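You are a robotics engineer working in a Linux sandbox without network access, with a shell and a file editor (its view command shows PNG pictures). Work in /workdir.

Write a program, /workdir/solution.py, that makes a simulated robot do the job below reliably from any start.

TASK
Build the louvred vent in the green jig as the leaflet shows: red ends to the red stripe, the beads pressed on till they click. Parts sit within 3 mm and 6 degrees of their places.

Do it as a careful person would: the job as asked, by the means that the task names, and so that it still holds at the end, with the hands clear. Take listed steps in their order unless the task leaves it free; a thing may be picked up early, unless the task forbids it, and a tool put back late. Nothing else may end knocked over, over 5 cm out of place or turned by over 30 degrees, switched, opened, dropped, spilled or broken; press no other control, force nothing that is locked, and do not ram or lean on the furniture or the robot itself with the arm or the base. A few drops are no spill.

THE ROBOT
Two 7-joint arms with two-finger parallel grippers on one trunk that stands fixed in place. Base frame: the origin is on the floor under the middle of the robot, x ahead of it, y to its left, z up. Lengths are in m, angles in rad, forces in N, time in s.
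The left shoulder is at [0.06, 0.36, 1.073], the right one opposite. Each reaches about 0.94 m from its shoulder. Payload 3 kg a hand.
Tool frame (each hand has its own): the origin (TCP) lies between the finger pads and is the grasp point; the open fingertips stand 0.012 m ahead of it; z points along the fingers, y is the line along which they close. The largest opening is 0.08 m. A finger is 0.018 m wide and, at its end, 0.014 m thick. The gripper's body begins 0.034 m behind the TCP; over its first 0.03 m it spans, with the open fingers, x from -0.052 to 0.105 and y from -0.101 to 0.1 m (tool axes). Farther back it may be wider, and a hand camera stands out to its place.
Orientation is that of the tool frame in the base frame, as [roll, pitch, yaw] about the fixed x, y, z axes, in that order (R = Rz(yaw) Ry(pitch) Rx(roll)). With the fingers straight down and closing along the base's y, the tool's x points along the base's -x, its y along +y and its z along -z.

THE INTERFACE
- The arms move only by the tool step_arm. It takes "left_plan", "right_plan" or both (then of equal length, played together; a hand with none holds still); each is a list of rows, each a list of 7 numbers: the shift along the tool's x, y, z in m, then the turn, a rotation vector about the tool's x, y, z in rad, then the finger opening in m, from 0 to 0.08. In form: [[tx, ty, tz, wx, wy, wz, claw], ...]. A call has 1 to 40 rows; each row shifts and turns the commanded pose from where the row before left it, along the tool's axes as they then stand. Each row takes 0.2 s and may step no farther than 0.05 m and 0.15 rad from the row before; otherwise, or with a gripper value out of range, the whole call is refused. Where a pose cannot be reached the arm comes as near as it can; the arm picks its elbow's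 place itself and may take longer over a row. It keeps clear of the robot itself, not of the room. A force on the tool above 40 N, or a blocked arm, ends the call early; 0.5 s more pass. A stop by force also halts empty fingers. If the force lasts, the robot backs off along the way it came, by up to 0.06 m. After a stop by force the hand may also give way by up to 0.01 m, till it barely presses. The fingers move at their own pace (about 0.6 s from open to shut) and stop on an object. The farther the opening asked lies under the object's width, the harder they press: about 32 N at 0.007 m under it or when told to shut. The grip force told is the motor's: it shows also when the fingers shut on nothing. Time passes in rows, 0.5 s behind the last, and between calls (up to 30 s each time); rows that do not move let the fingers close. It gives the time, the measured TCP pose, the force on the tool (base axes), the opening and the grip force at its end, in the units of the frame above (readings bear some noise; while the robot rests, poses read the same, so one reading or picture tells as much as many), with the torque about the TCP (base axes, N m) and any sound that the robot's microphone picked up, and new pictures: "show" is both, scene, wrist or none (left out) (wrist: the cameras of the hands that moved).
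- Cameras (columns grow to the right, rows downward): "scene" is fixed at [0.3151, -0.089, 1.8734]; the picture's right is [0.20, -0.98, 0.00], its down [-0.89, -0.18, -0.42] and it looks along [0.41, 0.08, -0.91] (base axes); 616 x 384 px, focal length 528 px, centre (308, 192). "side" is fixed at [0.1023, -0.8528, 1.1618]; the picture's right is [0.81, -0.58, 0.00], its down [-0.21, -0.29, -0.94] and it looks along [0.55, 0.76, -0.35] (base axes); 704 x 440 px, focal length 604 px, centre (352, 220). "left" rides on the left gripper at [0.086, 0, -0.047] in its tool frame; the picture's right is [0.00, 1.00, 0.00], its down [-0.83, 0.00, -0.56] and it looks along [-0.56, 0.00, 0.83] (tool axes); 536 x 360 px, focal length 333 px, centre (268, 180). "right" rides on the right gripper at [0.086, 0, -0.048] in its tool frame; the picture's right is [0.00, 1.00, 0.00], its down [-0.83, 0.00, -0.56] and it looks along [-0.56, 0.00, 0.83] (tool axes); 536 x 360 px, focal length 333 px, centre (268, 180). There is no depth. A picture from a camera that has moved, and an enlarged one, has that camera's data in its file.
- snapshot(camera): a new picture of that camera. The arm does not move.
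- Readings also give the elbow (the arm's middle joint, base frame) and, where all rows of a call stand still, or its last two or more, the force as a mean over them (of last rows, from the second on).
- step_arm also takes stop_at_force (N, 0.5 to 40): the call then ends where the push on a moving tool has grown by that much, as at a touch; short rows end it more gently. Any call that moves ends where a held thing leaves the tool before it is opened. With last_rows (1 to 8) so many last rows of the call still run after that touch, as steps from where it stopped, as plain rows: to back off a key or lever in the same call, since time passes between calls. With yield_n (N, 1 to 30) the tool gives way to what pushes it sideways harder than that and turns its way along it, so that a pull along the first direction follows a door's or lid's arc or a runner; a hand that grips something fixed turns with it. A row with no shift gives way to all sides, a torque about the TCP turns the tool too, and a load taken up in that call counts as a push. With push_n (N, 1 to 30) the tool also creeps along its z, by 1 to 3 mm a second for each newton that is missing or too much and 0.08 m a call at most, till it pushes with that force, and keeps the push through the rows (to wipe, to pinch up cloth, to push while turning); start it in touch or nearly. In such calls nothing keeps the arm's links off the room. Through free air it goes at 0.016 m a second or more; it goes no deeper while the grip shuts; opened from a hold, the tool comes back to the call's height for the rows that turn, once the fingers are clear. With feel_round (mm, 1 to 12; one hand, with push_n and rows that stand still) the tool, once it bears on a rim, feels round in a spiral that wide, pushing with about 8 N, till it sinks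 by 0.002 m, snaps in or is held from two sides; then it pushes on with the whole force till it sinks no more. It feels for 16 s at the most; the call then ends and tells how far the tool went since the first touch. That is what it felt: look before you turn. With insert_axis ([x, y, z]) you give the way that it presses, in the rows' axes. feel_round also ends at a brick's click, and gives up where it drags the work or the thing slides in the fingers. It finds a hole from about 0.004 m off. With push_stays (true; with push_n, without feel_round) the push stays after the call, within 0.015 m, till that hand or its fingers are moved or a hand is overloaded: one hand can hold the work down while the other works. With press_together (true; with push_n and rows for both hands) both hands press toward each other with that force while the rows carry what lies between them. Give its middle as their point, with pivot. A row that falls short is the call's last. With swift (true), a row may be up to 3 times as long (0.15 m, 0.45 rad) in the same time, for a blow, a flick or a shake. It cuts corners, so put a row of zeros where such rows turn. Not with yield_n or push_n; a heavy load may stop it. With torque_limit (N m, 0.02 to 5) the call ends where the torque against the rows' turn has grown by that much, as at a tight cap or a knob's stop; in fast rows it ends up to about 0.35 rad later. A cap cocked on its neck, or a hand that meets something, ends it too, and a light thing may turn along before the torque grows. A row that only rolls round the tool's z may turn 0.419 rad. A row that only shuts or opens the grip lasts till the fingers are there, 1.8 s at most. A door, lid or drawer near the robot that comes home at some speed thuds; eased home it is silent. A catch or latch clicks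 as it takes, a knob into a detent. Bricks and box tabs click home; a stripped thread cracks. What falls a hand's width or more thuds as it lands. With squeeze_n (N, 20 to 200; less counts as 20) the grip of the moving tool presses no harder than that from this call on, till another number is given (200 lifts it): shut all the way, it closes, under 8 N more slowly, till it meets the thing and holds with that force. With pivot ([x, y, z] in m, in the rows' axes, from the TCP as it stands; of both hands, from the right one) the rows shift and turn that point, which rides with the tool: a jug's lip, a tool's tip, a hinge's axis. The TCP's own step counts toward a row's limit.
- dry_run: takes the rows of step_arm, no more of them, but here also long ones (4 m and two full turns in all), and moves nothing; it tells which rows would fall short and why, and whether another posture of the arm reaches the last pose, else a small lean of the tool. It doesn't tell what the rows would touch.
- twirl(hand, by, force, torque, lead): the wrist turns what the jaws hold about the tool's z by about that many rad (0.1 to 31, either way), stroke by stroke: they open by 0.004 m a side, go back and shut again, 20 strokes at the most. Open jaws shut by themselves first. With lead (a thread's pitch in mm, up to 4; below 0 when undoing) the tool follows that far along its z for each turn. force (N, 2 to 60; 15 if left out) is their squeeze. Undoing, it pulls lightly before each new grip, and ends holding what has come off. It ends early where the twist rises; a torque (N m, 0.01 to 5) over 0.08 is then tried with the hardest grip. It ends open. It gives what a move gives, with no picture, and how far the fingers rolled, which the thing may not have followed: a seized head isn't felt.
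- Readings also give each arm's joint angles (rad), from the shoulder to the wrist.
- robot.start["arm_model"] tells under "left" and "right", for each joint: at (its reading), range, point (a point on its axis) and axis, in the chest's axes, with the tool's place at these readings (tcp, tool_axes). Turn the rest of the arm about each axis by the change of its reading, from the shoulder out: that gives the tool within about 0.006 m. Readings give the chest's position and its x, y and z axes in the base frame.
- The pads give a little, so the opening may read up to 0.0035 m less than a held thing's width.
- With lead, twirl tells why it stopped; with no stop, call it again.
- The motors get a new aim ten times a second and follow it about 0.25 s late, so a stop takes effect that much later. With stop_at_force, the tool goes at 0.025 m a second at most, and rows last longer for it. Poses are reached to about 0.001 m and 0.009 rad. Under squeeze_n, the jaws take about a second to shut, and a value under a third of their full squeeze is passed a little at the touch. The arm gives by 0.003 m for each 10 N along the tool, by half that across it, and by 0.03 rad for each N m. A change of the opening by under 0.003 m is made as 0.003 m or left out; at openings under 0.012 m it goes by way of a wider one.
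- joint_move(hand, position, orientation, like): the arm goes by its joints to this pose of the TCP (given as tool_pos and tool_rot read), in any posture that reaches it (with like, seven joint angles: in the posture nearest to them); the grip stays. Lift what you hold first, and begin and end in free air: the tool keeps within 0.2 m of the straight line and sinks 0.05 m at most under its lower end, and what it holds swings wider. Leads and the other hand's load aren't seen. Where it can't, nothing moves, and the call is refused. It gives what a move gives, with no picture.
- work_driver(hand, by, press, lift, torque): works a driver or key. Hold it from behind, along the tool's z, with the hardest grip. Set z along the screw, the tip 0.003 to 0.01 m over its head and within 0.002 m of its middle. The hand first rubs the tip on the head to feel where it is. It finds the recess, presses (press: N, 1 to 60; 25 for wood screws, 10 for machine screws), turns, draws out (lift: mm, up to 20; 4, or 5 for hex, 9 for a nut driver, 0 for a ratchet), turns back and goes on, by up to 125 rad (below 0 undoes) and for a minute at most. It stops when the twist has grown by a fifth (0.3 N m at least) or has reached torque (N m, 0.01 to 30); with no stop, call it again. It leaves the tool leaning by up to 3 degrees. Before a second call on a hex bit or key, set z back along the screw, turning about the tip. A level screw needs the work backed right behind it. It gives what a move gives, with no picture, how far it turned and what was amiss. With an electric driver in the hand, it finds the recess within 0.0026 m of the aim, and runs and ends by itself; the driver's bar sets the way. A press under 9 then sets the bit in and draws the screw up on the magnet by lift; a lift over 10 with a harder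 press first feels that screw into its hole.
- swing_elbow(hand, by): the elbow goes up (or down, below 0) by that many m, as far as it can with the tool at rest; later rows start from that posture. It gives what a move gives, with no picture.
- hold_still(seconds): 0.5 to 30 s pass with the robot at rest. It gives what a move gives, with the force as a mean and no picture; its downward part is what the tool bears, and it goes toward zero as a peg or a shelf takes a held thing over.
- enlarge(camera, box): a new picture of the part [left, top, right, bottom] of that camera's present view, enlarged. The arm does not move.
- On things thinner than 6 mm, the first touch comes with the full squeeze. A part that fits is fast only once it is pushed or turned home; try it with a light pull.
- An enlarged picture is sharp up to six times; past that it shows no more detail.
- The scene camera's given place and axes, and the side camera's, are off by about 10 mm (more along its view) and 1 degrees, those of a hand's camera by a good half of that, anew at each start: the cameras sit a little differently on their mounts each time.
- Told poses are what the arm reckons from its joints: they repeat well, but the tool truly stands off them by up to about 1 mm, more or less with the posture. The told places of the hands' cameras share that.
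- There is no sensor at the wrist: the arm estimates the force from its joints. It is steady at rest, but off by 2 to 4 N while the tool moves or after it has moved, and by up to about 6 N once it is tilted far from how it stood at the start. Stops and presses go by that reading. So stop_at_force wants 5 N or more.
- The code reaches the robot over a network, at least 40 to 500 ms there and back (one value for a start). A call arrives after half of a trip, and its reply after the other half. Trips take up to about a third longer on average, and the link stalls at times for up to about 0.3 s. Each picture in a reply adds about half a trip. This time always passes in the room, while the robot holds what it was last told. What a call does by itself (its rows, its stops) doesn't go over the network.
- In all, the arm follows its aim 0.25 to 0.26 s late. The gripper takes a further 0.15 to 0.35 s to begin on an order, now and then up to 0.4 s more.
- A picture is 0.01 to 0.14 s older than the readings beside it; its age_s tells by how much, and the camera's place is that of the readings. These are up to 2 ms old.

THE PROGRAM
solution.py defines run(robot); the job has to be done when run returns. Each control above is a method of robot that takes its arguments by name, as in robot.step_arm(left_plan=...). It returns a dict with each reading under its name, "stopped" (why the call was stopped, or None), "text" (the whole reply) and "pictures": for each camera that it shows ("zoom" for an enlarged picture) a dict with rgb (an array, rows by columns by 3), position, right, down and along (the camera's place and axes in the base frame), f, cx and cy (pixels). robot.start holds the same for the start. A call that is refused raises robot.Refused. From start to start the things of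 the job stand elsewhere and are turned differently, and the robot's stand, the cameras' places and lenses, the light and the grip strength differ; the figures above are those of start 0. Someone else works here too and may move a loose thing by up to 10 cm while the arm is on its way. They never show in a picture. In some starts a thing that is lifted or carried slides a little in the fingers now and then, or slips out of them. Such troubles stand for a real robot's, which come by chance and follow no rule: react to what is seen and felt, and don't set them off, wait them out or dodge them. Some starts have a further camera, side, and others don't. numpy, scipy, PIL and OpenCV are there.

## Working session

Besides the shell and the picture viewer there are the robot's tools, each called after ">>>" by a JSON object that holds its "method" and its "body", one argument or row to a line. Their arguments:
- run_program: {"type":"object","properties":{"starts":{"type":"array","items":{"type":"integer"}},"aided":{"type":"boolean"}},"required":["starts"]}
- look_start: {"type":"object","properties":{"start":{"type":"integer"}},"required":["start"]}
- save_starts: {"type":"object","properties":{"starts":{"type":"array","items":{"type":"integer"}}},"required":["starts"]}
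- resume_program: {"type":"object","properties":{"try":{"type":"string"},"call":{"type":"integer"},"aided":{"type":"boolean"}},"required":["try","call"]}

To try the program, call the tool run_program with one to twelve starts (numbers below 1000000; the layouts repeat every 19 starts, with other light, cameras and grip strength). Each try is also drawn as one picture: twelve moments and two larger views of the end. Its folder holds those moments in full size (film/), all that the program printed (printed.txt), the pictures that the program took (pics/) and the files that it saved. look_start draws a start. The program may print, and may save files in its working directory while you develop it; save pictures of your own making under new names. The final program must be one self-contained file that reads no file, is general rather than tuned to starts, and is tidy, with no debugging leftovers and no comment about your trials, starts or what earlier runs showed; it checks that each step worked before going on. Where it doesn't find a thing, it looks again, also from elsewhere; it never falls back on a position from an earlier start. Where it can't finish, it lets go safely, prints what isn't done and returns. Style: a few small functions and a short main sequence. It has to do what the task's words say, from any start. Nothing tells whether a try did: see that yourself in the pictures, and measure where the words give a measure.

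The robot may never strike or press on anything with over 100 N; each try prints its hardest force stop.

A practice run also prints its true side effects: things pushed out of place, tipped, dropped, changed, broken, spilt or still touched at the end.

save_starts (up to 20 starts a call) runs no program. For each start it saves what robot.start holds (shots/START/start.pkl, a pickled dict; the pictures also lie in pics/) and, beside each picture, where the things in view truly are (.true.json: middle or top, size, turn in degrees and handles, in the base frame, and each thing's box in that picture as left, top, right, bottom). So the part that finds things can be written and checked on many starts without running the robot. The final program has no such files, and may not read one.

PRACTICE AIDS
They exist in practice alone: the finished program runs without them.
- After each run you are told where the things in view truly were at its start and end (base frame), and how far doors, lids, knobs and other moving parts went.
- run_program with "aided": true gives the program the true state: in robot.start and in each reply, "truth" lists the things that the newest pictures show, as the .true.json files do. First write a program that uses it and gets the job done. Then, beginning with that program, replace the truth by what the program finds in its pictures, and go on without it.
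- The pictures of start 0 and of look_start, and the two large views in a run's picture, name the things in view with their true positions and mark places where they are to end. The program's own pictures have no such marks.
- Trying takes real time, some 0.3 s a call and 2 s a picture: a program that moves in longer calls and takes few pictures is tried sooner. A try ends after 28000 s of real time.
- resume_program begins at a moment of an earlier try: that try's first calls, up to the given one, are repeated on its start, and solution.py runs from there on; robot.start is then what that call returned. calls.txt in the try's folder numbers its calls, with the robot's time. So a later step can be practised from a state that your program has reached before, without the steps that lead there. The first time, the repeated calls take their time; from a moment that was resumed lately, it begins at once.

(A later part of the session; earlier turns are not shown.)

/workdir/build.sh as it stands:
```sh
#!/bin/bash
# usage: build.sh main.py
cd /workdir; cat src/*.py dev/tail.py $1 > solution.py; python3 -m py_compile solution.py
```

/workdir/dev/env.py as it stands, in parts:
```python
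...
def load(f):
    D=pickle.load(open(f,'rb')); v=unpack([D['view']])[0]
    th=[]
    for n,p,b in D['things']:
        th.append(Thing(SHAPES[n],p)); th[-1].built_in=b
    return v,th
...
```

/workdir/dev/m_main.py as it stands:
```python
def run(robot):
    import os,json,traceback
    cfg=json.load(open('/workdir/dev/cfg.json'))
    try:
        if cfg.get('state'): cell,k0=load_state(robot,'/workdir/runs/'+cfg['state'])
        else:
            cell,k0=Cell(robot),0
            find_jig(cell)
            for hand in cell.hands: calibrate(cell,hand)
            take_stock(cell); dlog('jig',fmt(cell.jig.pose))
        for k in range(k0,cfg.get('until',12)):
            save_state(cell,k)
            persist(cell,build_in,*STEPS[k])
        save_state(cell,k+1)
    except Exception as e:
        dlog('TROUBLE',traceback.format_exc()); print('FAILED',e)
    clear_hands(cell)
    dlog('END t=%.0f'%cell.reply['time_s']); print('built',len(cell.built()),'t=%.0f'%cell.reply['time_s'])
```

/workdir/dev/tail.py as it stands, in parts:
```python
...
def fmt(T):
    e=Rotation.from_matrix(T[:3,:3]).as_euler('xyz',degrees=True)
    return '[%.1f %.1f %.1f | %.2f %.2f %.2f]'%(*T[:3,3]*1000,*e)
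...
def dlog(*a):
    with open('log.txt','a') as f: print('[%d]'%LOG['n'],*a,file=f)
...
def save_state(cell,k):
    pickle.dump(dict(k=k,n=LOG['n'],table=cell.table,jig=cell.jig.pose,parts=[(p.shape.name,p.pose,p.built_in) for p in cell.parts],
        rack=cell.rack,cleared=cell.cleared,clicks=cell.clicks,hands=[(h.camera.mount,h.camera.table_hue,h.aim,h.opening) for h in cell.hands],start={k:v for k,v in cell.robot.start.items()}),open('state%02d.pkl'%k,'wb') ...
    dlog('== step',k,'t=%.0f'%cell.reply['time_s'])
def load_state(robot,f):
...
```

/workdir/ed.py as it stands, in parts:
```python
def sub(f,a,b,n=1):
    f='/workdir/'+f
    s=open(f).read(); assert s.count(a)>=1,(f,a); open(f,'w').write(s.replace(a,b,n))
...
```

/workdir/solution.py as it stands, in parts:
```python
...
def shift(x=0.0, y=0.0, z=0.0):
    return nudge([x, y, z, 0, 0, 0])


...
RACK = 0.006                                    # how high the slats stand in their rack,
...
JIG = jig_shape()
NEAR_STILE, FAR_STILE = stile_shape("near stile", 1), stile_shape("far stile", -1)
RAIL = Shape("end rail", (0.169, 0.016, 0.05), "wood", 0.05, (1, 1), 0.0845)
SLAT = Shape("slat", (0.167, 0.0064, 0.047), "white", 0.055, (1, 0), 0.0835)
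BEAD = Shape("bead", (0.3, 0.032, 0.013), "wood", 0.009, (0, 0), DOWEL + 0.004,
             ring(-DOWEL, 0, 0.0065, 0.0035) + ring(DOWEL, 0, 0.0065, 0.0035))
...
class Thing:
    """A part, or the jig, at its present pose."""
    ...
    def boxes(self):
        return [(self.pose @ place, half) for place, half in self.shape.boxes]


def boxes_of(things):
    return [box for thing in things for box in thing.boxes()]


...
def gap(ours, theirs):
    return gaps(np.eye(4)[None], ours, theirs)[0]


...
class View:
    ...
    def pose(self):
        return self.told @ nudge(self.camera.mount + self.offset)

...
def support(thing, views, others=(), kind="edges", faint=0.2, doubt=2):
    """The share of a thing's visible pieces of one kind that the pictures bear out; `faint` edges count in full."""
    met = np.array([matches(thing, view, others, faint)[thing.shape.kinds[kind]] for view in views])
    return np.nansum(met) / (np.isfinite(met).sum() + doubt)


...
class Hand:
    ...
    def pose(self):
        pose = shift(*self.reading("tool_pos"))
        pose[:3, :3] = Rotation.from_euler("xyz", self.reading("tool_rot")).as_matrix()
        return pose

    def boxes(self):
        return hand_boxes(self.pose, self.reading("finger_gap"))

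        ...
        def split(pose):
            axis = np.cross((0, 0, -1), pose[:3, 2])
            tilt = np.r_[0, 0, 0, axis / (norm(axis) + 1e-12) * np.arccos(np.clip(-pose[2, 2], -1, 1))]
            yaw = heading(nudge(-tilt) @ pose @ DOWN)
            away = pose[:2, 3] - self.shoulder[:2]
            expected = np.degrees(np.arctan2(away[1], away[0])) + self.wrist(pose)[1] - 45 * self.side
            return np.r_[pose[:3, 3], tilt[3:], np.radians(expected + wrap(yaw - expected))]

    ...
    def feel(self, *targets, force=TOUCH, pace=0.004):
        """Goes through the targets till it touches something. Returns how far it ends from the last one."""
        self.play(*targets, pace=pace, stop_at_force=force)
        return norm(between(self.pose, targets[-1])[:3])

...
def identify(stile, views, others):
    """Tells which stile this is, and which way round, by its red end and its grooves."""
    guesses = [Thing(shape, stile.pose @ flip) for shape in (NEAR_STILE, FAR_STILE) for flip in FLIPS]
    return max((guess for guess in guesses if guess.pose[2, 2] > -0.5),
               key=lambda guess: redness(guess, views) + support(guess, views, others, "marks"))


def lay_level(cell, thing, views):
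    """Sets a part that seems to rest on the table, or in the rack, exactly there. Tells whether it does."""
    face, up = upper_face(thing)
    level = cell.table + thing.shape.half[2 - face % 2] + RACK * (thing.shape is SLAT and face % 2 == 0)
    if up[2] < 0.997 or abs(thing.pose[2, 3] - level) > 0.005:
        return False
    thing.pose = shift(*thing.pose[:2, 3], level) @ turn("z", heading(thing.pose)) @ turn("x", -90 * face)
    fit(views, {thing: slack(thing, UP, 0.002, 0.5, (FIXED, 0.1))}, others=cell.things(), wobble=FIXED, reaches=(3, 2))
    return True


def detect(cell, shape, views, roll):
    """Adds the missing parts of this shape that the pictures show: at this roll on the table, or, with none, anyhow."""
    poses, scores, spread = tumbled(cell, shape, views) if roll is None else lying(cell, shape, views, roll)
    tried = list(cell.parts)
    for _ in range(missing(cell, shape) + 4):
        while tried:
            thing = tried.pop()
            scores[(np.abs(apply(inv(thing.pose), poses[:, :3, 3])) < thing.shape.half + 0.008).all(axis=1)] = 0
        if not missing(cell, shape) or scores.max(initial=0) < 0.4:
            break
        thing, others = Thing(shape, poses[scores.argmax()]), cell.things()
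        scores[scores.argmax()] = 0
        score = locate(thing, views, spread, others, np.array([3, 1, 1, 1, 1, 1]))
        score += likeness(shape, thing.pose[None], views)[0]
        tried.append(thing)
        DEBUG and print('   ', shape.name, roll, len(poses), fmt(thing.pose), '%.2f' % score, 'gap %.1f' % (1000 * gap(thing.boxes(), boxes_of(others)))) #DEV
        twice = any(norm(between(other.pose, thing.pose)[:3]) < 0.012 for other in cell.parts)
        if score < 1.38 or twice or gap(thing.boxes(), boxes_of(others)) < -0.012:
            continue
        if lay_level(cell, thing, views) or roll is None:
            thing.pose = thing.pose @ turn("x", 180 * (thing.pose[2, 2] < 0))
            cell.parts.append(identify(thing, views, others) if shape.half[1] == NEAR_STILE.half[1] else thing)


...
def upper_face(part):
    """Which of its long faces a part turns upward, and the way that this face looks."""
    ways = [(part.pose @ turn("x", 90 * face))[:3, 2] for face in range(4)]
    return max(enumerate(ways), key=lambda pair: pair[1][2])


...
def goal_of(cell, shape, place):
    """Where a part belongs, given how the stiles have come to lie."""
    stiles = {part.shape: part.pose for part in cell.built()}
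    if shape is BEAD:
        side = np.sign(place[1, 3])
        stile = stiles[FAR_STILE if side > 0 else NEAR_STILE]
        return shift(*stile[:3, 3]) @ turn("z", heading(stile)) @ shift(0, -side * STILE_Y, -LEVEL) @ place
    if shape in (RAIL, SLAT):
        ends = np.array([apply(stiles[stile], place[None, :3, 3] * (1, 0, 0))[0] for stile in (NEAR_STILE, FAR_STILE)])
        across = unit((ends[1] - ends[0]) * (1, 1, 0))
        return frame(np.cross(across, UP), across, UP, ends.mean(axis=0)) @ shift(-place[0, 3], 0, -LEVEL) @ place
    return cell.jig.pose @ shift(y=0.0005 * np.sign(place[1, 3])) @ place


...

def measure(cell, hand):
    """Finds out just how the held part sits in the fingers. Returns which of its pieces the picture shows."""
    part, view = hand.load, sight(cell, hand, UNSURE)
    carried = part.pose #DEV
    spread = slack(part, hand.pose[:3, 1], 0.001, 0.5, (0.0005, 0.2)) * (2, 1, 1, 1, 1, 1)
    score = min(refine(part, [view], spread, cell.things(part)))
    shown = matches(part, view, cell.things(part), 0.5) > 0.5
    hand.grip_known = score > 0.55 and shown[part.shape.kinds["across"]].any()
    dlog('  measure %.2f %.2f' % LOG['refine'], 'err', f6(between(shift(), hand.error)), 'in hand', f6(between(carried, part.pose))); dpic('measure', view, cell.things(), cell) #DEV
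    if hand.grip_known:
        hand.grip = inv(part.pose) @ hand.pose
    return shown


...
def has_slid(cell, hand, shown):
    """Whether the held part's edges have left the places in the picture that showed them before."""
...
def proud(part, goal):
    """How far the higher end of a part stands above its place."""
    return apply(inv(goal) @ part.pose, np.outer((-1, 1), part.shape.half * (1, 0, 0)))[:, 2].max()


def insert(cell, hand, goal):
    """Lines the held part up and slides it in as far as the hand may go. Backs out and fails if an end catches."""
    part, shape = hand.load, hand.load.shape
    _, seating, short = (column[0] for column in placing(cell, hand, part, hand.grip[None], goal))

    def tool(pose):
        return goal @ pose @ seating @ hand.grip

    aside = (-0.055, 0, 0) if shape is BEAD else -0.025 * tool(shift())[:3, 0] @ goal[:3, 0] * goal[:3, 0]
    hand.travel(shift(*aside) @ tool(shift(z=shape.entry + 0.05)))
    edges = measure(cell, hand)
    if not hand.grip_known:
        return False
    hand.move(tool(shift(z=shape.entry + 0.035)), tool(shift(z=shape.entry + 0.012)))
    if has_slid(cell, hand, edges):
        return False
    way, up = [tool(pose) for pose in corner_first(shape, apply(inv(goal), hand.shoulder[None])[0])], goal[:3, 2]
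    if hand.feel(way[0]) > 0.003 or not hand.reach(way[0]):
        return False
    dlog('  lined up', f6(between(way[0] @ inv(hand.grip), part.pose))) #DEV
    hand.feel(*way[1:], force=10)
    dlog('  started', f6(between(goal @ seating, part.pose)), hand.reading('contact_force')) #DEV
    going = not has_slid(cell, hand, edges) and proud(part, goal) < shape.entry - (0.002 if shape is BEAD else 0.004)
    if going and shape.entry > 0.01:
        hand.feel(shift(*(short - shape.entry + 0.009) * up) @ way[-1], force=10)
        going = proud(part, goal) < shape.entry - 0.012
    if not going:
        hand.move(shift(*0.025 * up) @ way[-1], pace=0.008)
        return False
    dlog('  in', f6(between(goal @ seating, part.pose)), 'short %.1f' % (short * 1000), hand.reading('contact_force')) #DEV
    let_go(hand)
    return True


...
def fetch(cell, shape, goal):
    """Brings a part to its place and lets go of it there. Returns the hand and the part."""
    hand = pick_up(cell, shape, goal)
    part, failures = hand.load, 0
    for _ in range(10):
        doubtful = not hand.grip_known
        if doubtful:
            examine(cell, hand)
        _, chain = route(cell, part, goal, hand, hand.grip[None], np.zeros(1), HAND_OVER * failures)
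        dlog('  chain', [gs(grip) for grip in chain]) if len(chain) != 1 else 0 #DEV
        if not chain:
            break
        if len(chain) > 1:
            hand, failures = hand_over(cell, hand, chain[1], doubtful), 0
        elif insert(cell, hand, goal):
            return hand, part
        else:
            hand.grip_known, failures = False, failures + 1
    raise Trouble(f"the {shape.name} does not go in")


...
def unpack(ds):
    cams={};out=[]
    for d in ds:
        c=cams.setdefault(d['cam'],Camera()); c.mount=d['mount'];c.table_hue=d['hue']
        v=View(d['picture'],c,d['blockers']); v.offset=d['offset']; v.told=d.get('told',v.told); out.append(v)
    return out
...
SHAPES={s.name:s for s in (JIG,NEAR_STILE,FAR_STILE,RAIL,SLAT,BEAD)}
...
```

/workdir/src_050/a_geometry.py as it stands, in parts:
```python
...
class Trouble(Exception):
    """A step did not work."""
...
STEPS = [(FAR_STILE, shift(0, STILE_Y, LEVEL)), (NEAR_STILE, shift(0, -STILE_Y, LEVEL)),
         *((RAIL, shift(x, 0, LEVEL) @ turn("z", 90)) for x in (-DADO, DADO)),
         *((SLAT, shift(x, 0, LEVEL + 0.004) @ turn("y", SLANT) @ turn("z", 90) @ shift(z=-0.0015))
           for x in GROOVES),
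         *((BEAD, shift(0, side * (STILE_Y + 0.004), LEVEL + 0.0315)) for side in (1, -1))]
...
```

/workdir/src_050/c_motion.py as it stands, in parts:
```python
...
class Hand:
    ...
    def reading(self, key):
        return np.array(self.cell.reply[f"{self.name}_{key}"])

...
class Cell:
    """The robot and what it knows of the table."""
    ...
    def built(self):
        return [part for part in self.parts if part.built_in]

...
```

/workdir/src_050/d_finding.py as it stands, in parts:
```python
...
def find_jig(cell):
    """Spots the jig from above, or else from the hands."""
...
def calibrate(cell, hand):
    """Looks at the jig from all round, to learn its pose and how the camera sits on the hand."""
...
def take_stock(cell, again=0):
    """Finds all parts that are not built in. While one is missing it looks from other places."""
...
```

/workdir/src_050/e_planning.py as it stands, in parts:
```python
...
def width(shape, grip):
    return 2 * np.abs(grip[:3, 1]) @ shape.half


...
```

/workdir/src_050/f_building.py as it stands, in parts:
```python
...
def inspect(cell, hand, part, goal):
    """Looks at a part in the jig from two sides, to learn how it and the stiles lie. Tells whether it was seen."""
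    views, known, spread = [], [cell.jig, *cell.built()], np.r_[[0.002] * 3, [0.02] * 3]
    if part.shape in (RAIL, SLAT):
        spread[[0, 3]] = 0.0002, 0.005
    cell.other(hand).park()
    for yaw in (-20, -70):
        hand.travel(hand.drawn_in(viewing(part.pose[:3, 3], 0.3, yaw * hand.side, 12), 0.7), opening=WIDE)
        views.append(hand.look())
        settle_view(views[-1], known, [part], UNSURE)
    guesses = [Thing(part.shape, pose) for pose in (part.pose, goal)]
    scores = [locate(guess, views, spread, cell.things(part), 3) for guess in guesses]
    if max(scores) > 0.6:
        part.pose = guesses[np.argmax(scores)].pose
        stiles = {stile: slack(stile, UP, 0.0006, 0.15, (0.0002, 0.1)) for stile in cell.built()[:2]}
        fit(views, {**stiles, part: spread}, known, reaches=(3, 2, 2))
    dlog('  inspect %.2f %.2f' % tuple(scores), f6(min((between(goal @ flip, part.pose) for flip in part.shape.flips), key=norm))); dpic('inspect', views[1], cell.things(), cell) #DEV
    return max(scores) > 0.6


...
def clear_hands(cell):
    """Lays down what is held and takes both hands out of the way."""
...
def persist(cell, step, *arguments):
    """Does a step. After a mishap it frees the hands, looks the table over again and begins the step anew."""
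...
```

```bash
cd /workdir; cat ed.py; cat > e1.py <<'EOF'
from ed import *
sub(F,'''    hand.feel(*way[1:], force=10)
''','''    hand.feel(*way[1:], force=18 if shape in STILES else 10)
''')
sub(F,'''    going = not has_slid(cell, hand, edges) and proud(part, goal) < shape.entry - (0.002 if shape is BEAD else 0.004)
    if going and shape.entry > 0.01:
        hand.feel(shift(*(short - shape.entry + 0.009) * up) @ way[-1], force=10)
        going = proud(part, goal) < shape.entry - 0.012
''','''    going = not has_slid(cell, hand, edges) and proud(part, goal) < max(shape.entry - 0.0075, 0.005)
    if going and shape in (RAIL, SLAT):
        rest = hand.feel(shift(*(short - shape.entry + 0.009) * up) @ way[-1], force=10)
        going = proud(part, goal) < shape.entry - 0.012 and not (rest > 0.008 and has_slid(cell, hand, edges))
''')
sub(A,'''NEAR_STILE, FAR_STILE = stile_shape''','''STILES = NEAR_STILE, FAR_STILE = stile_shape''')
sub(F,'''for stile in (NEAR_STILE, FAR_STILE)])''','''for stile in STILES])''')
sub(D,'''for shape in (NEAR_STILE, FAR_STILE) for flip''','''for shape in STILES for flip''')
sub(D,'''if shape.half[1] == NEAR_STILE.half[1] else thing''','''if shape in STILES else thing''')
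sub(D,'''    """Sets a part that seems to rest on the table, or in the rack, exactly there. Tells whether it does."""
    face, up = upper_face(thing)
    level = cell.table + thing.shape.half[2 - face % 2] + RACK * (thing.shape is SLAT and face % 2 == 0)
    if up[2] < 0.997 or abs(thing.pose[2, 3] - level) > 0.005:
        return False
''','''    """Sets a part that rests on the table, or in the rack, exactly there. One with nothing to lean on must do so."""
    (face, up), beside = upper_face(thing), boxes_of(cell.things()) + cell.rack
    racked = thing.shape is SLAT and face % 2 == 0 and (not cell.rack or gap(thing.boxes(), cell.rack) < 0)
    level = cell.table + thing.shape.half[2 - face % 2] + RACK * racked
    if up[2] < (0.997 if gap(thing.boxes(), beside) < 0.006 else 0.9) or abs(thing.pose[2, 3] - level) > 0.005:
        return False
''')
sub(F,'''def measure(cell, hand):
    """Finds out just how the held part sits in the fingers. Returns which of its pieces the picture shows."""''','''def measure(cell, hand, examined=False):
    """Finds out just how the held part sits in the fingers. Returns which of its pieces the picture shows.

    Unless the part has just been examined, a line across it has to be among them.
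    """''')
sub(F,'''score > 0.55 and shown[part.shape.kinds["across"]].any()''','''score > 0.55 and (examined or shown[part.shape.kinds["across"]].any())''')
sub(F,'''def insert(cell, hand, goal):''','''def insert(cell, hand, goal, examined):''')
sub(F,'''edges = measure(cell, hand)''','''edges = measure(cell, hand, examined)''')
sub(F,'''elif insert(cell, hand, goal):''','''elif insert(cell, hand, goal, doubtful):''')
EOF
python3 e1.py; ./build.sh dev/m_main.py
cat > t11.py <<'EOF'
import re,glob,sys,pickle
exec(open('solution.py').read().split('def run(robot):\n    import os')[0])
out=[]
for d in sorted(glob.glob('runs/051_*')):
    row=[]
    for f in sorted(glob.glob(d+'/d*_inspect.pkl')):
        D=pickle.load(open(f,'rb')); view=unpack([D['view']])[0]
        things=[Thing(SHAPES[n],p) for n,p,b in D['things']]
        st=[t for t,(n,p,b) in zip(things,D['things']) if b and 'stile' in n]
        row.append(min([support(t,[view],things) for t in st],default=1))
    print(d[-2:],' '.join('%.2f'%r for r in row))
EOF
python3 t11.py
```

```text
def sub(f,a,b,n=1):
    f='/workdir/'+f
    s=open(f).read(); assert s.count(a)>=1,(f,a); open(f,'w').write(s.replace(a,b,n))
def between(f,a,b,new):
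    f='/workdir/'+f
    s=open(f).read(); i=s.index(a); j=s.index(b,i+1) if b else len(s); open(f,'w').write(s[:i]+new+s[j:])
A,B,C,D,E,F,G=['src/'+n for n in ('a_geometry.py','b_vision.py','c_motion.py','d_finding.py','e_planning.py','f_building.py','g_main.py')]
60 1.00 0.80 0.90 0.85 0.85 0.87 0.85 0.85 0.70 0.80 0.50
61 1.00 0.78 0.90 0.78 0.84 0.88 0.85 0.82 0.75 0.86 0.60 0.00
62 1.00 0.92 0.85 0.74 0.87 0.88 0.86 0.87 0.81 0.83 0.67 0.00
63 1.00 0.82 0.88 0.93 0.88 0.87 0.85 0.84 0.75 0.85 0.00 0.00
64 1.00 0.66 0.80 0.74 0.84 0.82 0.85 0.86 0.76 0.80 0.78 0.00
65 1.00 0.88 0.86 0.80 0.81 0.83 0.83 0.82 0.82 0.84 0.57 0.00
66 1.00 0.80 0.85 0.84 0.85 0.79 0.85 0.78 0.75 0.83 0.50 0.00
67 1.00 0.76 0.78 0.77 0.77 0.77 0.81 0.81 0.78 0.79 0.82 0.00
68 1.00 0.86 0.88 0.85 0.88 0.85 0.33 0.04 0.08 0.40 0.09 0.11 0.05 0.03 0.04 0.05 0.04 0.05 0.03 0.08 0.03 0.07 0.17 0.09 0.11
69 1.00 0.80 0.86 0.78 0.81 0.88 0.84 0.85 0.78 0.80 0.84 0.00
70 1.00 0.88 0.84 0.89 0.91 0.84 0.86 0.85 0.84 0.79 0.80 0.67 0.00
71 1.00 0.83 0.90 0.87 0.87 0.81 0.86 0.83 0.74 0.83 0.50 0.00
```

```bash
cd /workdir; cat > e2.py <<'EOF'
from ed import *
sub(F,'''    guesses = [Thing(part.shape, pose) for pose in (part.pose, goal)]
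''','''    if part.shape is not BEAD and any(support(stile, views, cell.things()) < 0.3 for stile in cell.built()[:2]):
        raise Trouble("a stile has been knocked out of its place")
    guesses = [Thing(part.shape, pose) for pose in (part.pose, goal)]
''')
EOF
python3 e2.py
cat > dev/m_drop.py <<'EOF'
DROP={'n':None}
_call=Cell.call
def _dcall(self,control,**a):
    if control=='step_arm' and DROP['n'] is not None and 'stop_at_force' not in a and sum(bool(h.load) for h in self.hands)==1:
        for h in self.hands:
            rows=a.get(h.name+'_plan')
            if h.load and rows and rows[0][6]==0:
                if DROP['n']<len(rows):
                    n=DROP['n']; DROP['n']=None
                    a[h.name+'_plan']=rows[:n]+[r[:6]+[min(0.08,width(h.load.shape,h.grip)+0.012)] for r in (rows[n:]+[[0]*7]*5)[:5]]
                    a[h.name+'_plan']=a[h.name+'_plan'][:40]
                    try: return _call(self,control,**a)
                    finally: dlog('DROP',h.name,fmt(h.pose)); h.opening=float(h.reading('finger_gap'))
                DROP['n']-=len(rows)
    return _call(self,control,**a)
Cell.call=_dcall
def run(robot):
    import os,json,traceback
    cfg=json.load(open('/workdir/dev/cfg.json'))
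    rng=np.random.default_rng(int(robot.start['pictures']['scene']['rgb'].sum())+cfg.get('seed',0))
    try:
        if cfg.get('state'): cell,k0=load_state(robot,'/workdir/runs/'+cfg['state'])
        else:
            cell,k0=Cell(robot),0
            find_jig(cell)
            for hand in cell.hands: calibrate(cell,hand)
            take_stock(cell); dlog('jig',fmt(cell.jig.pose))
        for k in range(k0,cfg.get('until',12)):
            save_state(cell,k)
            DROP['n']=int(rng.integers(5,36)) if rng.random()<cfg['p'][STEPS[k][0] is SLAT] else None
            persist(cell,build_in,*STEPS[k])
        save_state(cell,k+1)
    except Exception as e:
        dlog('TROUBLE',traceback.format_exc()); print('FAILED',e)
    DROP['n']=None
    clear_hands(cell)
    dlog('END t=%.0f'%cell.reply['time_s']); print('built',len(cell.built()),'t=%.0f'%cell.reply['time_s'])
EOF
echo '{"until":12,"p":[0.2,0.6]}' > dev/cfg.json; ./build.sh dev/m_drop.py
```

```text
(no output)
```

>>> {"method": "run_program", "body": {
  "starts": [72,73,74,75,76,77,78,67]
}}

```text
start 72: the program ran to its end; ended at 434 s after 202 calls; force stops 0; side effects: none; picture: runs/052_start72/film.png
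truly, at the start (base frame, m): near stile middle [0.765, -0.394, 0.751], turned 167.0 degrees; far stile middle [0.721, -0.47, 0.751], turned -1.0 degrees; end rail middle [0.857, 0.2, 0.747], turned 77.0 degrees; end rail middle [0.853, -0.089, 0.747], turned 175.0 degrees; louvre slat middle [0.655, 0.255, 0.751], turned -90.0 degrees; louvre slat middle [0.655, 0.219, 0.751], turned -90.0 degrees; louvre slat middle [0.655, 0.183, 0.751], turned -90.0 degrees; louvre slat middle [0.655, 0.147, 0.751], turned -90.0 degrees; louvre slat middle [0.655, 0.111, 0.751], turned -90.0 degrees; louvre slat middle [0.655, 0.075, 0.751], turned -90.0 degrees; face bead middle [0.72, -0.522, 0.728], turned 0.0 degrees; face bead middle [0.725, -0.669, 0.728], turned -169.0 degrees
truly, at the end (base frame, m): near stile middle [0.765, -0.394, 0.751], turned 167.0 degrees; far stile middle [0.718, -0.474, 0.733], turned -179.0 degrees; end rail middle [0.857, 0.2, 0.747], turned 77.0 degrees; end rail middle [0.879, -0.09, 0.73], turned 176.0 degrees; louvre slat middle [0.655, 0.255, 0.751], turned -90.0 degrees; louvre slat middle [0.655, 0.219, 0.751], turned -90.0 degrees; louvre slat middle [0.655, 0.183, 0.751], turned -90.0 degrees; louvre slat middle [0.655, 0.147, 0.751], turned -90.0 degrees; louvre slat middle [0.655, 0.111, 0.751], turned -90.0 degrees; louvre slat middle [0.655, 0.075, 0.751], turned -90.0 degrees; face bead middle [0.719, -0.523, 0.728], turned 0.0 degrees; face bead middle [0.725, -0.669, 0.728], turned -169.0 degrees
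Trouble: the far stile slipped out of the right hand.
Trouble: the left hand falls short.
Trouble: no far stile is in sight and in reach.
Trouble: no far stile is in sight and in reach.
Trouble: no far stile is in sight and in reach.
Trouble: no far stile is in sight and in reach.
FAILED the same step went wrong again and again
built 0 t=434

start 73: the program ran to its end; ended at 327 s after 175 calls; force stops 0; side effects: none; picture: runs/052_start73/film.png
truly, at the start (base frame, m): near stile middle [0.877, -0.251, 0.751], turned -10.0 degrees; far stile middle [0.709, -0.322, 0.751], turned 2.0 degrees; end rail middle [0.915, 0.125, 0.747], turned -16.0 degrees; end rail middle [0.838, 0.317, 0.747], turned -19.0 degrees; louvre slat middle [0.655, 0.405, 0.751], turned -90.0 degrees; louvre slat middle [0.655, 0.369, 0.751], turned -90.0 degrees; louvre slat middle [0.655, 0.333, 0.751], turned -90.0 degrees; louvre slat middle [0.655, 0.297, 0.751], turned -90.0 degrees; louvre slat middle [0.655, 0.261, 0.751], turned -90.0 degrees; louvre slat middle [0.655, 0.225, 0.751], turned -90.0 degrees; face bead middle [0.778, -0.384, 0.728], turned 4.0 degrees; face bead middle [0.818, -0.503, 0.728], turned -11.0 degrees
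truly, at the end (base frame, m): near stile middle [0.867, -0.295, 0.733], turned -8.0 degrees; far stile middle [0.798, 0.0, 0.761], turned -90.0 degrees; end rail middle [0.915, 0.125, 0.747], turned -16.0 degrees; end rail middle [0.838, 0.317, 0.747], turned -19.0 degrees; louvre slat middle [0.655, 0.405, 0.751], turned -90.0 degrees; louvre slat middle [0.655, 0.369, 0.751], turned -90.0 degrees; louvre slat middle [0.655, 0.333, 0.751], turned -90.0 degrees; louvre slat middle [0.655, 0.297, 0.751], turned -90.0 degrees; louvre slat middle [0.655, 0.261, 0.751], turned -90.0 degrees; louvre slat middle [0.655, 0.225, 0.751], turned -90.0 degrees; face bead middle [0.778, -0.384, 0.728], turned 4.0 degrees; face bead middle [0.818, -0.503, 0.728], turned -11.0 degrees
Trouble: the near stile slipped out of the right hand.
Trouble: no near stile is in sight and in reach.
Trouble: no near stile is in sight and in reach.
Trouble: no near stile is in sight and in reach.
Trouble: no near stile is in sight and in reach.
Trouble: no near stile is in sight and in reach.
FAILED the same step went wrong again and again
built 1 t=327

start 74: the program ran to its end; ended at 1279 s after 664 calls; force stops 0; side effects: none; picture: runs/052_start74/film.png
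truly, at the start (base frame, m): near stile middle [0.886, -0.08, 0.751], turned 77.0 degrees; far stile middle [0.702, -0.272, 0.751], turned 1.0 degrees; end rail middle [0.783, 0.55, 0.747], turned 100.0 degrees; end rail middle [0.895, 0.284, 0.747], turned 130.0 degrees; louvre slat middle [0.655, 0.455, 0.751], turned -90.0 degrees; louvre slat middle [0.655, 0.419, 0.751], turned -90.0 degrees; louvre slat middle [0.655, 0.383, 0.751], turned -90.0 degrees; louvre slat middle [0.655, 0.347, 0.751], turned -90.0 degrees; louvre slat middle [0.655, 0.311, 0.751], turned -90.0 degrees; louvre slat middle [0.655, 0.275, 0.751], turned -90.0 degrees; face bead middle [0.814, -0.343, 0.728], turned 179.0 degrees; face bead middle [0.837, -0.445, 0.728], turned -17.0 degrees
truly, at the end (base frame, m): near stile middle [0.622, 0.051, 0.761], turned -90.0 degrees; far stile middle [0.798, 0.051, 0.761], turned -90.0 degrees; end rail middle [0.71, 0.184, 0.757], turned 90.0 degrees; end rail middle [0.71, -0.084, 0.757], turned 90.0 degrees; louvre slat middle [0.71, 0.141, 0.76], turned -90.0 degrees; louvre slat middle [0.709, 0.105, 0.76], turned -90.0 degrees; louvre slat middle [0.709, 0.069, 0.76], turned -90.0 degrees; louvre slat middle [0.71, 0.033, 0.76], turned -90.0 degrees; louvre slat middle [0.71, -0.003, 0.76], turned -90.0 degrees; louvre slat middle [0.781, 0.552, 0.725], turned -115.0 degrees; face bead middle [0.814, -0.343, 0.728], turned 179.0 degrees; face bead middle [0.837, -0.445, 0.728], turned -17.0 degrees
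Trouble: the slat slipped out of the left hand.
Trouble: the slat slipped out of the left hand.
Trouble: the right hand falls short.
Trouble: the right hand falls short.
Trouble: the right hand falls short.
Trouble: the right hand falls short.
Trouble: the right hand falls short.
FAILED the same step went wrong again and again
built 9 t=1279

start 75: the program ran to its end; ended at 1391 s after 564 calls; force stops 0; side effects: none; picture: runs/052_start75/film.png
truly, at the start (base frame, m): near stile middle [0.834, -0.148, 0.751], turned 13.0 degrees; far stile middle [0.821, -0.287, 0.751], turned -6.0 degrees; end rail middle [0.788, 0.381, 0.747], turned 11.0 degrees; end rail middle [0.923, 0.401, 0.747], turned 149.0 degrees; louvre slat middle [0.655, 0.455, 0.751], turned -90.0 degrees; louvre slat middle [0.655, 0.419, 0.751], turned -90.0 degrees; louvre slat middle [0.655, 0.383, 0.751], turned -90.0 degrees; louvre slat middle [0.655, 0.347, 0.751], turned -90.0 degrees; louvre slat middle [0.655, 0.311, 0.751], turned -90.0 degrees; louvre slat middle [0.655, 0.275, 0.751], turned -90.0 degrees; face bead middle [0.741, -0.511, 0.728], turned -9.0 degrees; face bead middle [0.722, -0.392, 0.728], turned -6.0 degrees
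truly, at the end (base frame, m): near stile middle [0.616, 0.049, 0.763], turned -90.0 degrees; far stile middle [0.798, 0.051, 0.761], turned -90.0 degrees; end rail middle [0.711, 0.184, 0.757], turned 90.0 degrees; end rail middle [0.71, -0.084, 0.757], turned 90.0 degrees; louvre slat middle [0.71, 0.14, 0.763], turned -91.0 degrees; louvre slat middle [0.71, 0.104, 0.763], turned -91.0 degrees; louvre slat middle [0.711, 0.068, 0.763], turned -91.0 degrees; louvre slat middle [0.783, 0.379, 0.725], turned -18.0 degrees; louvre slat middle [0.618, -0.011, 0.812], turned -80.0 degrees; louvre slat middle [0.655, 0.275, 0.751], turned -90.0 degrees; face bead middle [0.741, -0.511, 0.728], turned -9.0 degrees; face bead middle [0.722, -0.392, 0.728], turned -6.0 degrees
Trouble: the slat slipped out of the left hand.
Trouble: the slat is not in its place.
Trouble: the right hand falls short.
Trouble: the hands do not meet.
Trouble: the hands do not meet.
Trouble: the hands do not meet.
FAILED the same step went wrong again and again
built 7 t=1391

start 76: the program ran to its end; ended at 1821 s after 723 calls; force stops 0; side effects: none; picture: runs/052_start76/film.png
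truly, at the start (base frame, m): near stile middle [0.811, -0.19, 0.751], turned -170.0 degrees; far stile middle [0.755, -0.275, 0.751], turned 1.0 degrees; end rail middle [0.906, 0.091, 0.747], turned 36.0 degrees; end rail middle [0.81, 0.398, 0.747], turned -30.0 degrees; louvre slat middle [0.655, 0.455, 0.751], turned -90.0 degrees; louvre slat middle [0.655, 0.419, 0.751], turned -90.0 degrees; louvre slat middle [0.655, 0.383, 0.751], turned -90.0 degrees; louvre slat middle [0.655, 0.347, 0.751], turned -90.0 degrees; louvre slat middle [0.655, 0.311, 0.751], turned -90.0 degrees; louvre slat middle [0.655, 0.275, 0.751], turned -90.0 degrees; face bead middle [0.72, -0.322, 0.728], turned 0.0 degrees; face bead middle [0.788, -0.459, 0.728], turned 36.0 degrees
truly, at the end (base frame, m): near stile middle [0.622, 0.051, 0.761], turned -90.0 degrees; far stile middle [0.798, 0.051, 0.761], turned -90.0 degrees; end rail middle [0.709, -0.084, 0.757], turned 90.0 degrees; end rail middle [0.71, 0.184, 0.757], turned -90.0 degrees; louvre slat middle [0.709, 0.141, 0.76], turned -90.0 degrees; louvre slat middle [0.71, 0.105, 0.76], turned -90.0 degrees; louvre slat middle [0.71, 0.069, 0.76], turned -90.0 degrees; louvre slat middle [0.718, 0.049, 0.784], turned 0.0 degrees; louvre slat middle [0.711, 0.033, 0.76], turned -90.0 degrees; louvre slat middle [0.71, -0.003, 0.76], turned -90.0 degrees; face bead middle [0.72, -0.322, 0.728], turned 0.0 degrees; face bead middle [0.788, -0.459, 0.728], turned 36.0 degrees
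Trouble: the slat slipped out of the left hand.
Trouble: the slat slipped out of the left hand.
Trouble: no slat is in sight and in reach.
Trouble: no slat is in sight and in reach.
Trouble: no slat is in sight and in reach.
Trouble: no slat is in sight and in reach.
Trouble: no slat is in sight and in reach.
Trouble: no slat is in sight and in reach.
FAILED the same step went wrong again and again
built 9 t=1820

start 77: the program ran to its end; ended at 1407 s after 614 calls; force stops 0; side effects: none; picture: runs/052_start77/film.png
truly, at the start (base frame, m): near stile middle [0.741, -0.212, 0.751], turned 8.0 degrees; far stile middle [0.679, -0.287, 0.751], turned 3.0 degrees; end rail middle [0.82, 0.437, 0.747], turned 143.0 degrees; end rail middle [0.835, 0.218, 0.747], turned 2.0 degrees; louvre slat middle [0.655, 0.405, 0.751], turned -90.0 degrees; louvre slat middle [0.655, 0.369, 0.751], turned -90.0 degrees; louvre slat middle [0.655, 0.333, 0.751], turned -90.0 degrees; louvre slat middle [0.655, 0.297, 0.751], turned -90.0 degrees; louvre slat middle [0.655, 0.261, 0.751], turned -90.0 degrees; louvre slat middle [0.655, 0.225, 0.751], turned -90.0 degrees; face bead middle [0.753, -0.361, 0.728], turned -2.0 degrees; face bead middle [0.699, -0.484, 0.728], turned -178.0 degrees
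truly, at the end (base frame, m): near stile middle [0.622, -0.001, 0.761], turned -90.0 degrees; far stile middle [0.798, 0.0, 0.761], turned -90.0 degrees; end rail middle [0.71, -0.134, 0.757], turned 90.0 degrees; end rail middle [0.71, 0.134, 0.757], turned 90.0 degrees; louvre slat middle [0.71, 0.09, 0.76], turned -90.0 degrees; louvre slat middle [0.666, 0.19, 0.736], turned 90.0 degrees; louvre slat middle [0.711, 0.054, 0.76], turned -90.0 degrees; louvre slat middle [0.818, 0.436, 0.725], turned -142.0 degrees; louvre slat middle [0.711, 0.018, 0.76], turned -90.0 degrees; louvre slat middle [0.71, -0.018, 0.76], turned -90.0 degrees; face bead middle [0.753, -0.361, 0.728], turned -2.0 degrees; face bead middle [0.699, -0.484, 0.728], turned -178.0 degrees
Trouble: the slat slipped out of the left hand.
Trouble: the slat slipped out of the left hand.
Trouble: the slat is no longer where it was.
Trouble: the slat is no longer where it was.
Trouble: the slat is no longer where it was.
Trouble: the right hand falls short.
Trouble: the right hand falls short.
Trouble: the right hand falls short.
FAILED the same step went wrong again and again
built 8 t=1407

start 78: the program ran to its end; ended at 719 s after 385 calls; force stops 0; side effects: none; picture: runs/052_start78/film.png
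truly, at the start (base frame, m): near stile middle [0.824, -0.358, 0.751], turned -9.0 degrees; far stile middle [0.79, -0.443, 0.751], turned -2.0 degrees; end rail middle [0.787, 0.251, 0.747], turned -3.0 degrees; end rail middle [0.843, 0.037, 0.747], turned 178.0 degrees; louvre slat middle [0.655, 0.255, 0.751], turned -90.0 degrees; louvre slat middle [0.655, 0.219, 0.751], turned -90.0 degrees; louvre slat middle [0.655, 0.183, 0.751], turned -90.0 degrees; louvre slat middle [0.655, 0.147, 0.751], turned -90.0 degrees; louvre slat middle [0.655, 0.111, 0.751], turned -90.0 degrees; louvre slat middle [0.655, 0.075, 0.751], turned -90.0 degrees; face bead middle [0.73, -0.517, 0.728], turned -9.0 degrees; face bead middle [0.696, -0.648, 0.728], turned 177.0 degrees
truly, at the end (base frame, m): near stile middle [0.622, -0.15, 0.761], turned -90.0 degrees; far stile middle [0.805, -0.149, 0.763], turned -90.0 degrees; end rail middle [0.709, -0.016, 0.757], turned -90.0 degrees; end rail middle [0.895, 0.032, 0.73], turned 177.0 degrees; louvre slat middle [0.655, 0.255, 0.751], turned -90.0 degrees; louvre slat middle [0.655, 0.219, 0.751], turned -90.0 degrees; louvre slat middle [0.655, 0.183, 0.751], turned -90.0 degrees; louvre slat middle [0.655, 0.147, 0.751], turned -90.0 degrees; louvre slat middle [0.654, 0.111, 0.751], turned -90.0 degrees; louvre slat middle [0.66, 0.075, 0.751], turned -90.0 degrees; face bead middle [0.73, -0.517, 0.728], turned -9.0 degrees; face bead middle [0.696, -0.648, 0.728], turned 177.0 degrees
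Trouble: the end rail slipped out of the left hand.
Trouble: the end rail slipped out of the left hand.
Trouble: the end rail slipped out of the right hand.
Trouble: no end rail is in sight and in reach.
Trouble: no end rail is in sight and in reach.
Trouble: no end rail is in sight and in reach.
Trouble: no end rail is in sight and in reach.
Trouble: no end rail is in sight and in reach.
Trouble: no end rail is in sight and in reach.
FAILED the same step went wrong again and again
built 3 t=719

start 67: the program ran to its end; ended at 797 s after 325 calls; force stops 0; side effects: none; picture: runs/052_start67/film.png
truly, at the start (base frame, m): near stile middle [0.774, -0.285, 0.751], turned -1.0 degrees; far stile middle [0.686, -0.345, 0.751], turned 3.0 degrees; end rail middle [0.807, 0.242, 0.747], turned 9.0 degrees; end rail middle [0.917, 0.266, 0.747], turned -160.0 degrees; louvre slat middle [0.655, 0.355, 0.751], turned -90.0 degrees; louvre slat middle [0.655, 0.319, 0.751], turned -90.0 degrees; louvre slat middle [0.655, 0.283, 0.751], turned -90.0 degrees; louvre slat middle [0.655, 0.247, 0.751], turned -90.0 degrees; louvre slat middle [0.655, 0.211, 0.751], turned -90.0 degrees; louvre slat middle [0.655, 0.175, 0.751], turned -90.0 degrees; face bead middle [0.767, -0.422, 0.728], turned -3.0 degrees; face bead middle [0.736, -0.496, 0.728], turned 4.0 degrees
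truly, at the end (base frame, m): near stile middle [0.647, -0.029, 0.751], turned -92.0 degrees; far stile middle [0.798, -0.05, 0.761], turned -90.0 degrees; end rail middle [0.807, 0.242, 0.747], turned 9.0 degrees; end rail middle [0.917, 0.266, 0.747], turned -160.0 degrees; louvre slat middle [0.655, 0.355, 0.751], turned -90.0 degrees; louvre slat middle [0.655, 0.319, 0.751], turned -90.0 degrees; louvre slat middle [0.655, 0.283, 0.751], turned -90.0 degrees; louvre slat middle [0.655, 0.247, 0.751], turned -90.0 degrees; louvre slat middle [0.655, 0.211, 0.751], turned -90.0 degrees; louvre slat middle [0.655, 0.175, 0.751], turned -90.0 degrees; face bead middle [0.767, -0.422, 0.728], turned -3.0 degrees; face bead middle [0.736, -0.496, 0.728], turned 4.0 degrees
Trouble: the near stile slipped out of the right hand.
Trouble: no near stile is in sight and in reach.
Trouble: no near stile is in sight and in reach.
Trouble: no near stile is in sight and in reach.
Trouble: no near stile is in sight and in reach.
Trouble: no near stile is in sight and in reach.
FAILED the same step went wrong again and again
built 1 t=797
```

```bash
cd /workdir; cat > dr.py <<'EOF'
import sys,glob,re
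for d in sorted(glob.glob('/workdir/runs/%s*'%sys.argv[1])):
    print('===',d.split('/')[-1]); on=False; last=None; base=None; nt=0
    for l in open(d+'/log.txt'):
        l=l.rstrip()
        if '== step' in l: on=False; step=l; nt=0
        if ('DROP' in l or 'TROUBLE' in l or 'left the tool' in l) and not on: on=True; print(step)
        if not on or not l.startswith('['): continue
        if 'parts ' in l:
            P=re.findall(r"\('([a-z ]+)', '\[([^\]]*)\]'\)",l)
            odd=[]
            for n,p in P:
                v=[float(x) for x in p.replace('|','').split()]
                if abs(v[3])>2 or abs(v[4])>2 or (n=='slat' and abs(v[2]-751)>3): odd.append('%s %.0f %.0f %.0f | %.0f %.0f %.0f'%(n,*v))
            l=l.split('[(')[0]+' '+'; '.join(odd)
        elif any(k in l for k in ('sight err','lined up','Traceback','touch')): continue
        elif 'measure' in l: l=l.split(' err')[0]
        body=l.split('] ',1)[1]
        if 'TROUBLE' in l: nt+=1
        if nt<=int(sys.argv[2]): print(l[:150])
EOF
python3 dr.py 052_start72 3; python3 dr.py 052_start73 2;python3 dr.py 052_start67 2;python3 dr.py 052_start78 4
```

```text
=== 052_start72
[46] == step 0 t=97
[55] DROP right [799.9 -186.4 833.4 | -179.91 -20.11 89.73]
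[55] TROUBLE the far stile slipped out of the right hand
[77] parts 11  end rail 878 -90 730 | -90 -0 87
[93] parts 12  end rail 878 -90 730 | -90 -0 87; far stile 817 -174 760 | 94 4 -87
[93] pick right far stile 38/0/+/-0 skew 0 open 78
[95]   seen 0.58 [-0.72 -0.87 -5.02 | 0.16 -1.25 -0.07]
[106]   examine 0.85 0.66 in hand [1.95 -6.88 0.65 | -3.64 1.69 3.83]
[107]    ! ['left hand OOR: row 4 (row 4: the arm would meet the other arm; short by 0.007 m and 0.07 rad)']
[108]    ! ['left hand OOR: row 1 (row 1: the arm would meet the other arm; short by 0.011 m and 0.087 rad)']
[109]    ! ['left hand OOR: row 1 (row 1: the arm would meet the other arm; short by 0.011 m and 0.087 rad)']
[112]    ! ['left hand OOR: row 2 (row 2: the arm would meet the other arm; short by 0.01 m and 0.087 rad)']
[113]    ! ['left hand OOR: row 1 (row 1: the arm would meet the other arm; short by 0.011 m and 0.087 rad)']
[114]    ! ['left hand OOR: row 1 (row 1: the arm would meet the other arm; short by 0.011 m and 0.087 rad)']
[117]    ! ['left hand OOR: row 2 (row 2: the arm would meet the other arm; short by 0.01 m and 0.087 rad)']
[118]    ! ['left hand OOR: row 1 (row 1: the arm would meet the other arm; short by 0.011 m and 0.087 rad)']
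[119]    ! ['left hand OOR: row 1 (row 1: the arm would meet the other arm; short by 0.011 m and 0.087 rad)']
[119] TROUBLE the left hand falls short
[145] parts 12  end rail 878 -89 730 | -90 -0 87; far stile 718 -470 733 | 90 0 -179
[145] TROUBLE no far stile is in sight and in reach
[163] parts 12  end rail 878 -90 730 | -90 -0 87; far stile 718 -470 733 | 90 0 -179
=== 052_start73
[71] == step 1 t=140
[80]    ! ['heard: thud', 'stopped in row 4 (right hand): the held thing left the tool; the commanded pose is now the measured one']
[80] TROUBLE the near stile slipped out of the right hand
[100] parts 12  near stile 867 -289 733 | 90 0 -8
[100] TROUBLE no near stile is in sight and in reach
[119] parts 12  near stile 867 -290 733 | 90 0 -8
=== 052_start67
[69] == step 1 t=156
[78] DROP right [619.0 0.6 830.8 | 179.98 0.06 -89.90]
[78] TROUBLE the near stile slipped out of the right hand
[99] parts 11  
[113] parts 11  
[129] parts 11  
[129] TROUBLE no near stile is in sight and in reach
[147] parts 11  
[163] parts 11  
[177] parts 11  
=== 052_start78
[111] == step 2 t=213
[123] DROP left [714.2 6.7 874.3 | 179.79 -0.11 173.78]
[123] TROUBLE the end rail slipped out of the left hand
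[143] parts 12  end rail 896 34 729 | 57 5 84; end rail 822 98 738 | 82 4 113
[143] pick left end rail 38/10/+/-0 skew 10 open 80
[145]   seen 0.96 [-1.26 -1.68 -0.29 | -0.00 0.11 -0.26]
[156]   examine 0.85 0.86 in hand [-0.73 3.06 2.14 | -10.44 0.15 0.70]
[158]   examine 0.94 0.90 in hand [1.05 5.41 -0.19 | -8.57 -1.33 -0.73]
[159] TROUBLE the end rail slipped out of the left hand
[179] parts 11  end rail 896 34 730 | 90 -0 88
[194] parts 12  end rail 895 34 730 | 90 -0 88; end rail 703 -72 770 | -82 13 30
[198]   inspect 0.86 0.37 [-6.19 -56.51 12.32 | -83.24 -10.35 33.80]
[198] pick right end rail -62/-10/-/0 skew 0 open 78
[201]   seen 0.94 [1.15 -0.01 -0.30 | 0.00 0.02 -0.04]
[212]   examine 0.96 1.00 in hand [-2.05 -3.81 -0.71 | 1.42 0.53 0.38]
[215]   examine 0.96 0.93 in hand [-2.02 -3.80 -0.50 | 1.31 1.02 0.95]
[216] TROUBLE the end rail slipped out of the right hand
[219]    ! ['heard: thud']
[241] parts 12  end rail 895 34 730 | 90 -0 88; end rail 711 -90 748 | -89 0 55
[241] pick right end rail -38/-10/-/0 skew 0 open 62
[244]   seen 0.91 [0.14 1.77 -0.49 | -0.02 -0.18 -0.23]
[256]   examine 0.92 1.00 in hand [0.55 -2.59 -0.89 | 0.45 -0.71 0.44]
[258]   examine 0.92 0.78 in hand [0.39 -2.26 -0.78 | -0.02 -0.42 0.63]
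[260]   chain ['-37/-11/-/-0', '62/10/+/23']
[273]   measure 0.88 1.00
[278]   started [0.02 -0.56 39.92 | 0.31 0.09 -0.01] [ 1.   1.7 -0.2]
[280]   in [-0.82 -0.53 -0.30 | 0.03 0.06 -0.04] short 0.0 [ 1.8 -1.   1.8]
[286]   inspect 0.96 0.96 [-0.82 0.33 -2.11 | -0.22 -0.00 -0.06]
[286] == step 3 t=561
[286] TROUBLE no end rail is in sight and in reach
[308] parts 12  end rail 895 34 730 | 90 -0 87
[308] TROUBLE no end rail is in sight and in reach
[327] parts 12  end rail 896 34 730 | 90 -0 88
[327] TROUBLE no end rail is in sight and in reach
[346] parts 12  end rail 895 34 730 | 90 -0 88
[346] TROUBLE no end rail is in sight and in reach
[363] parts 12  end rail 895 34 730 | 90 -0 87
```

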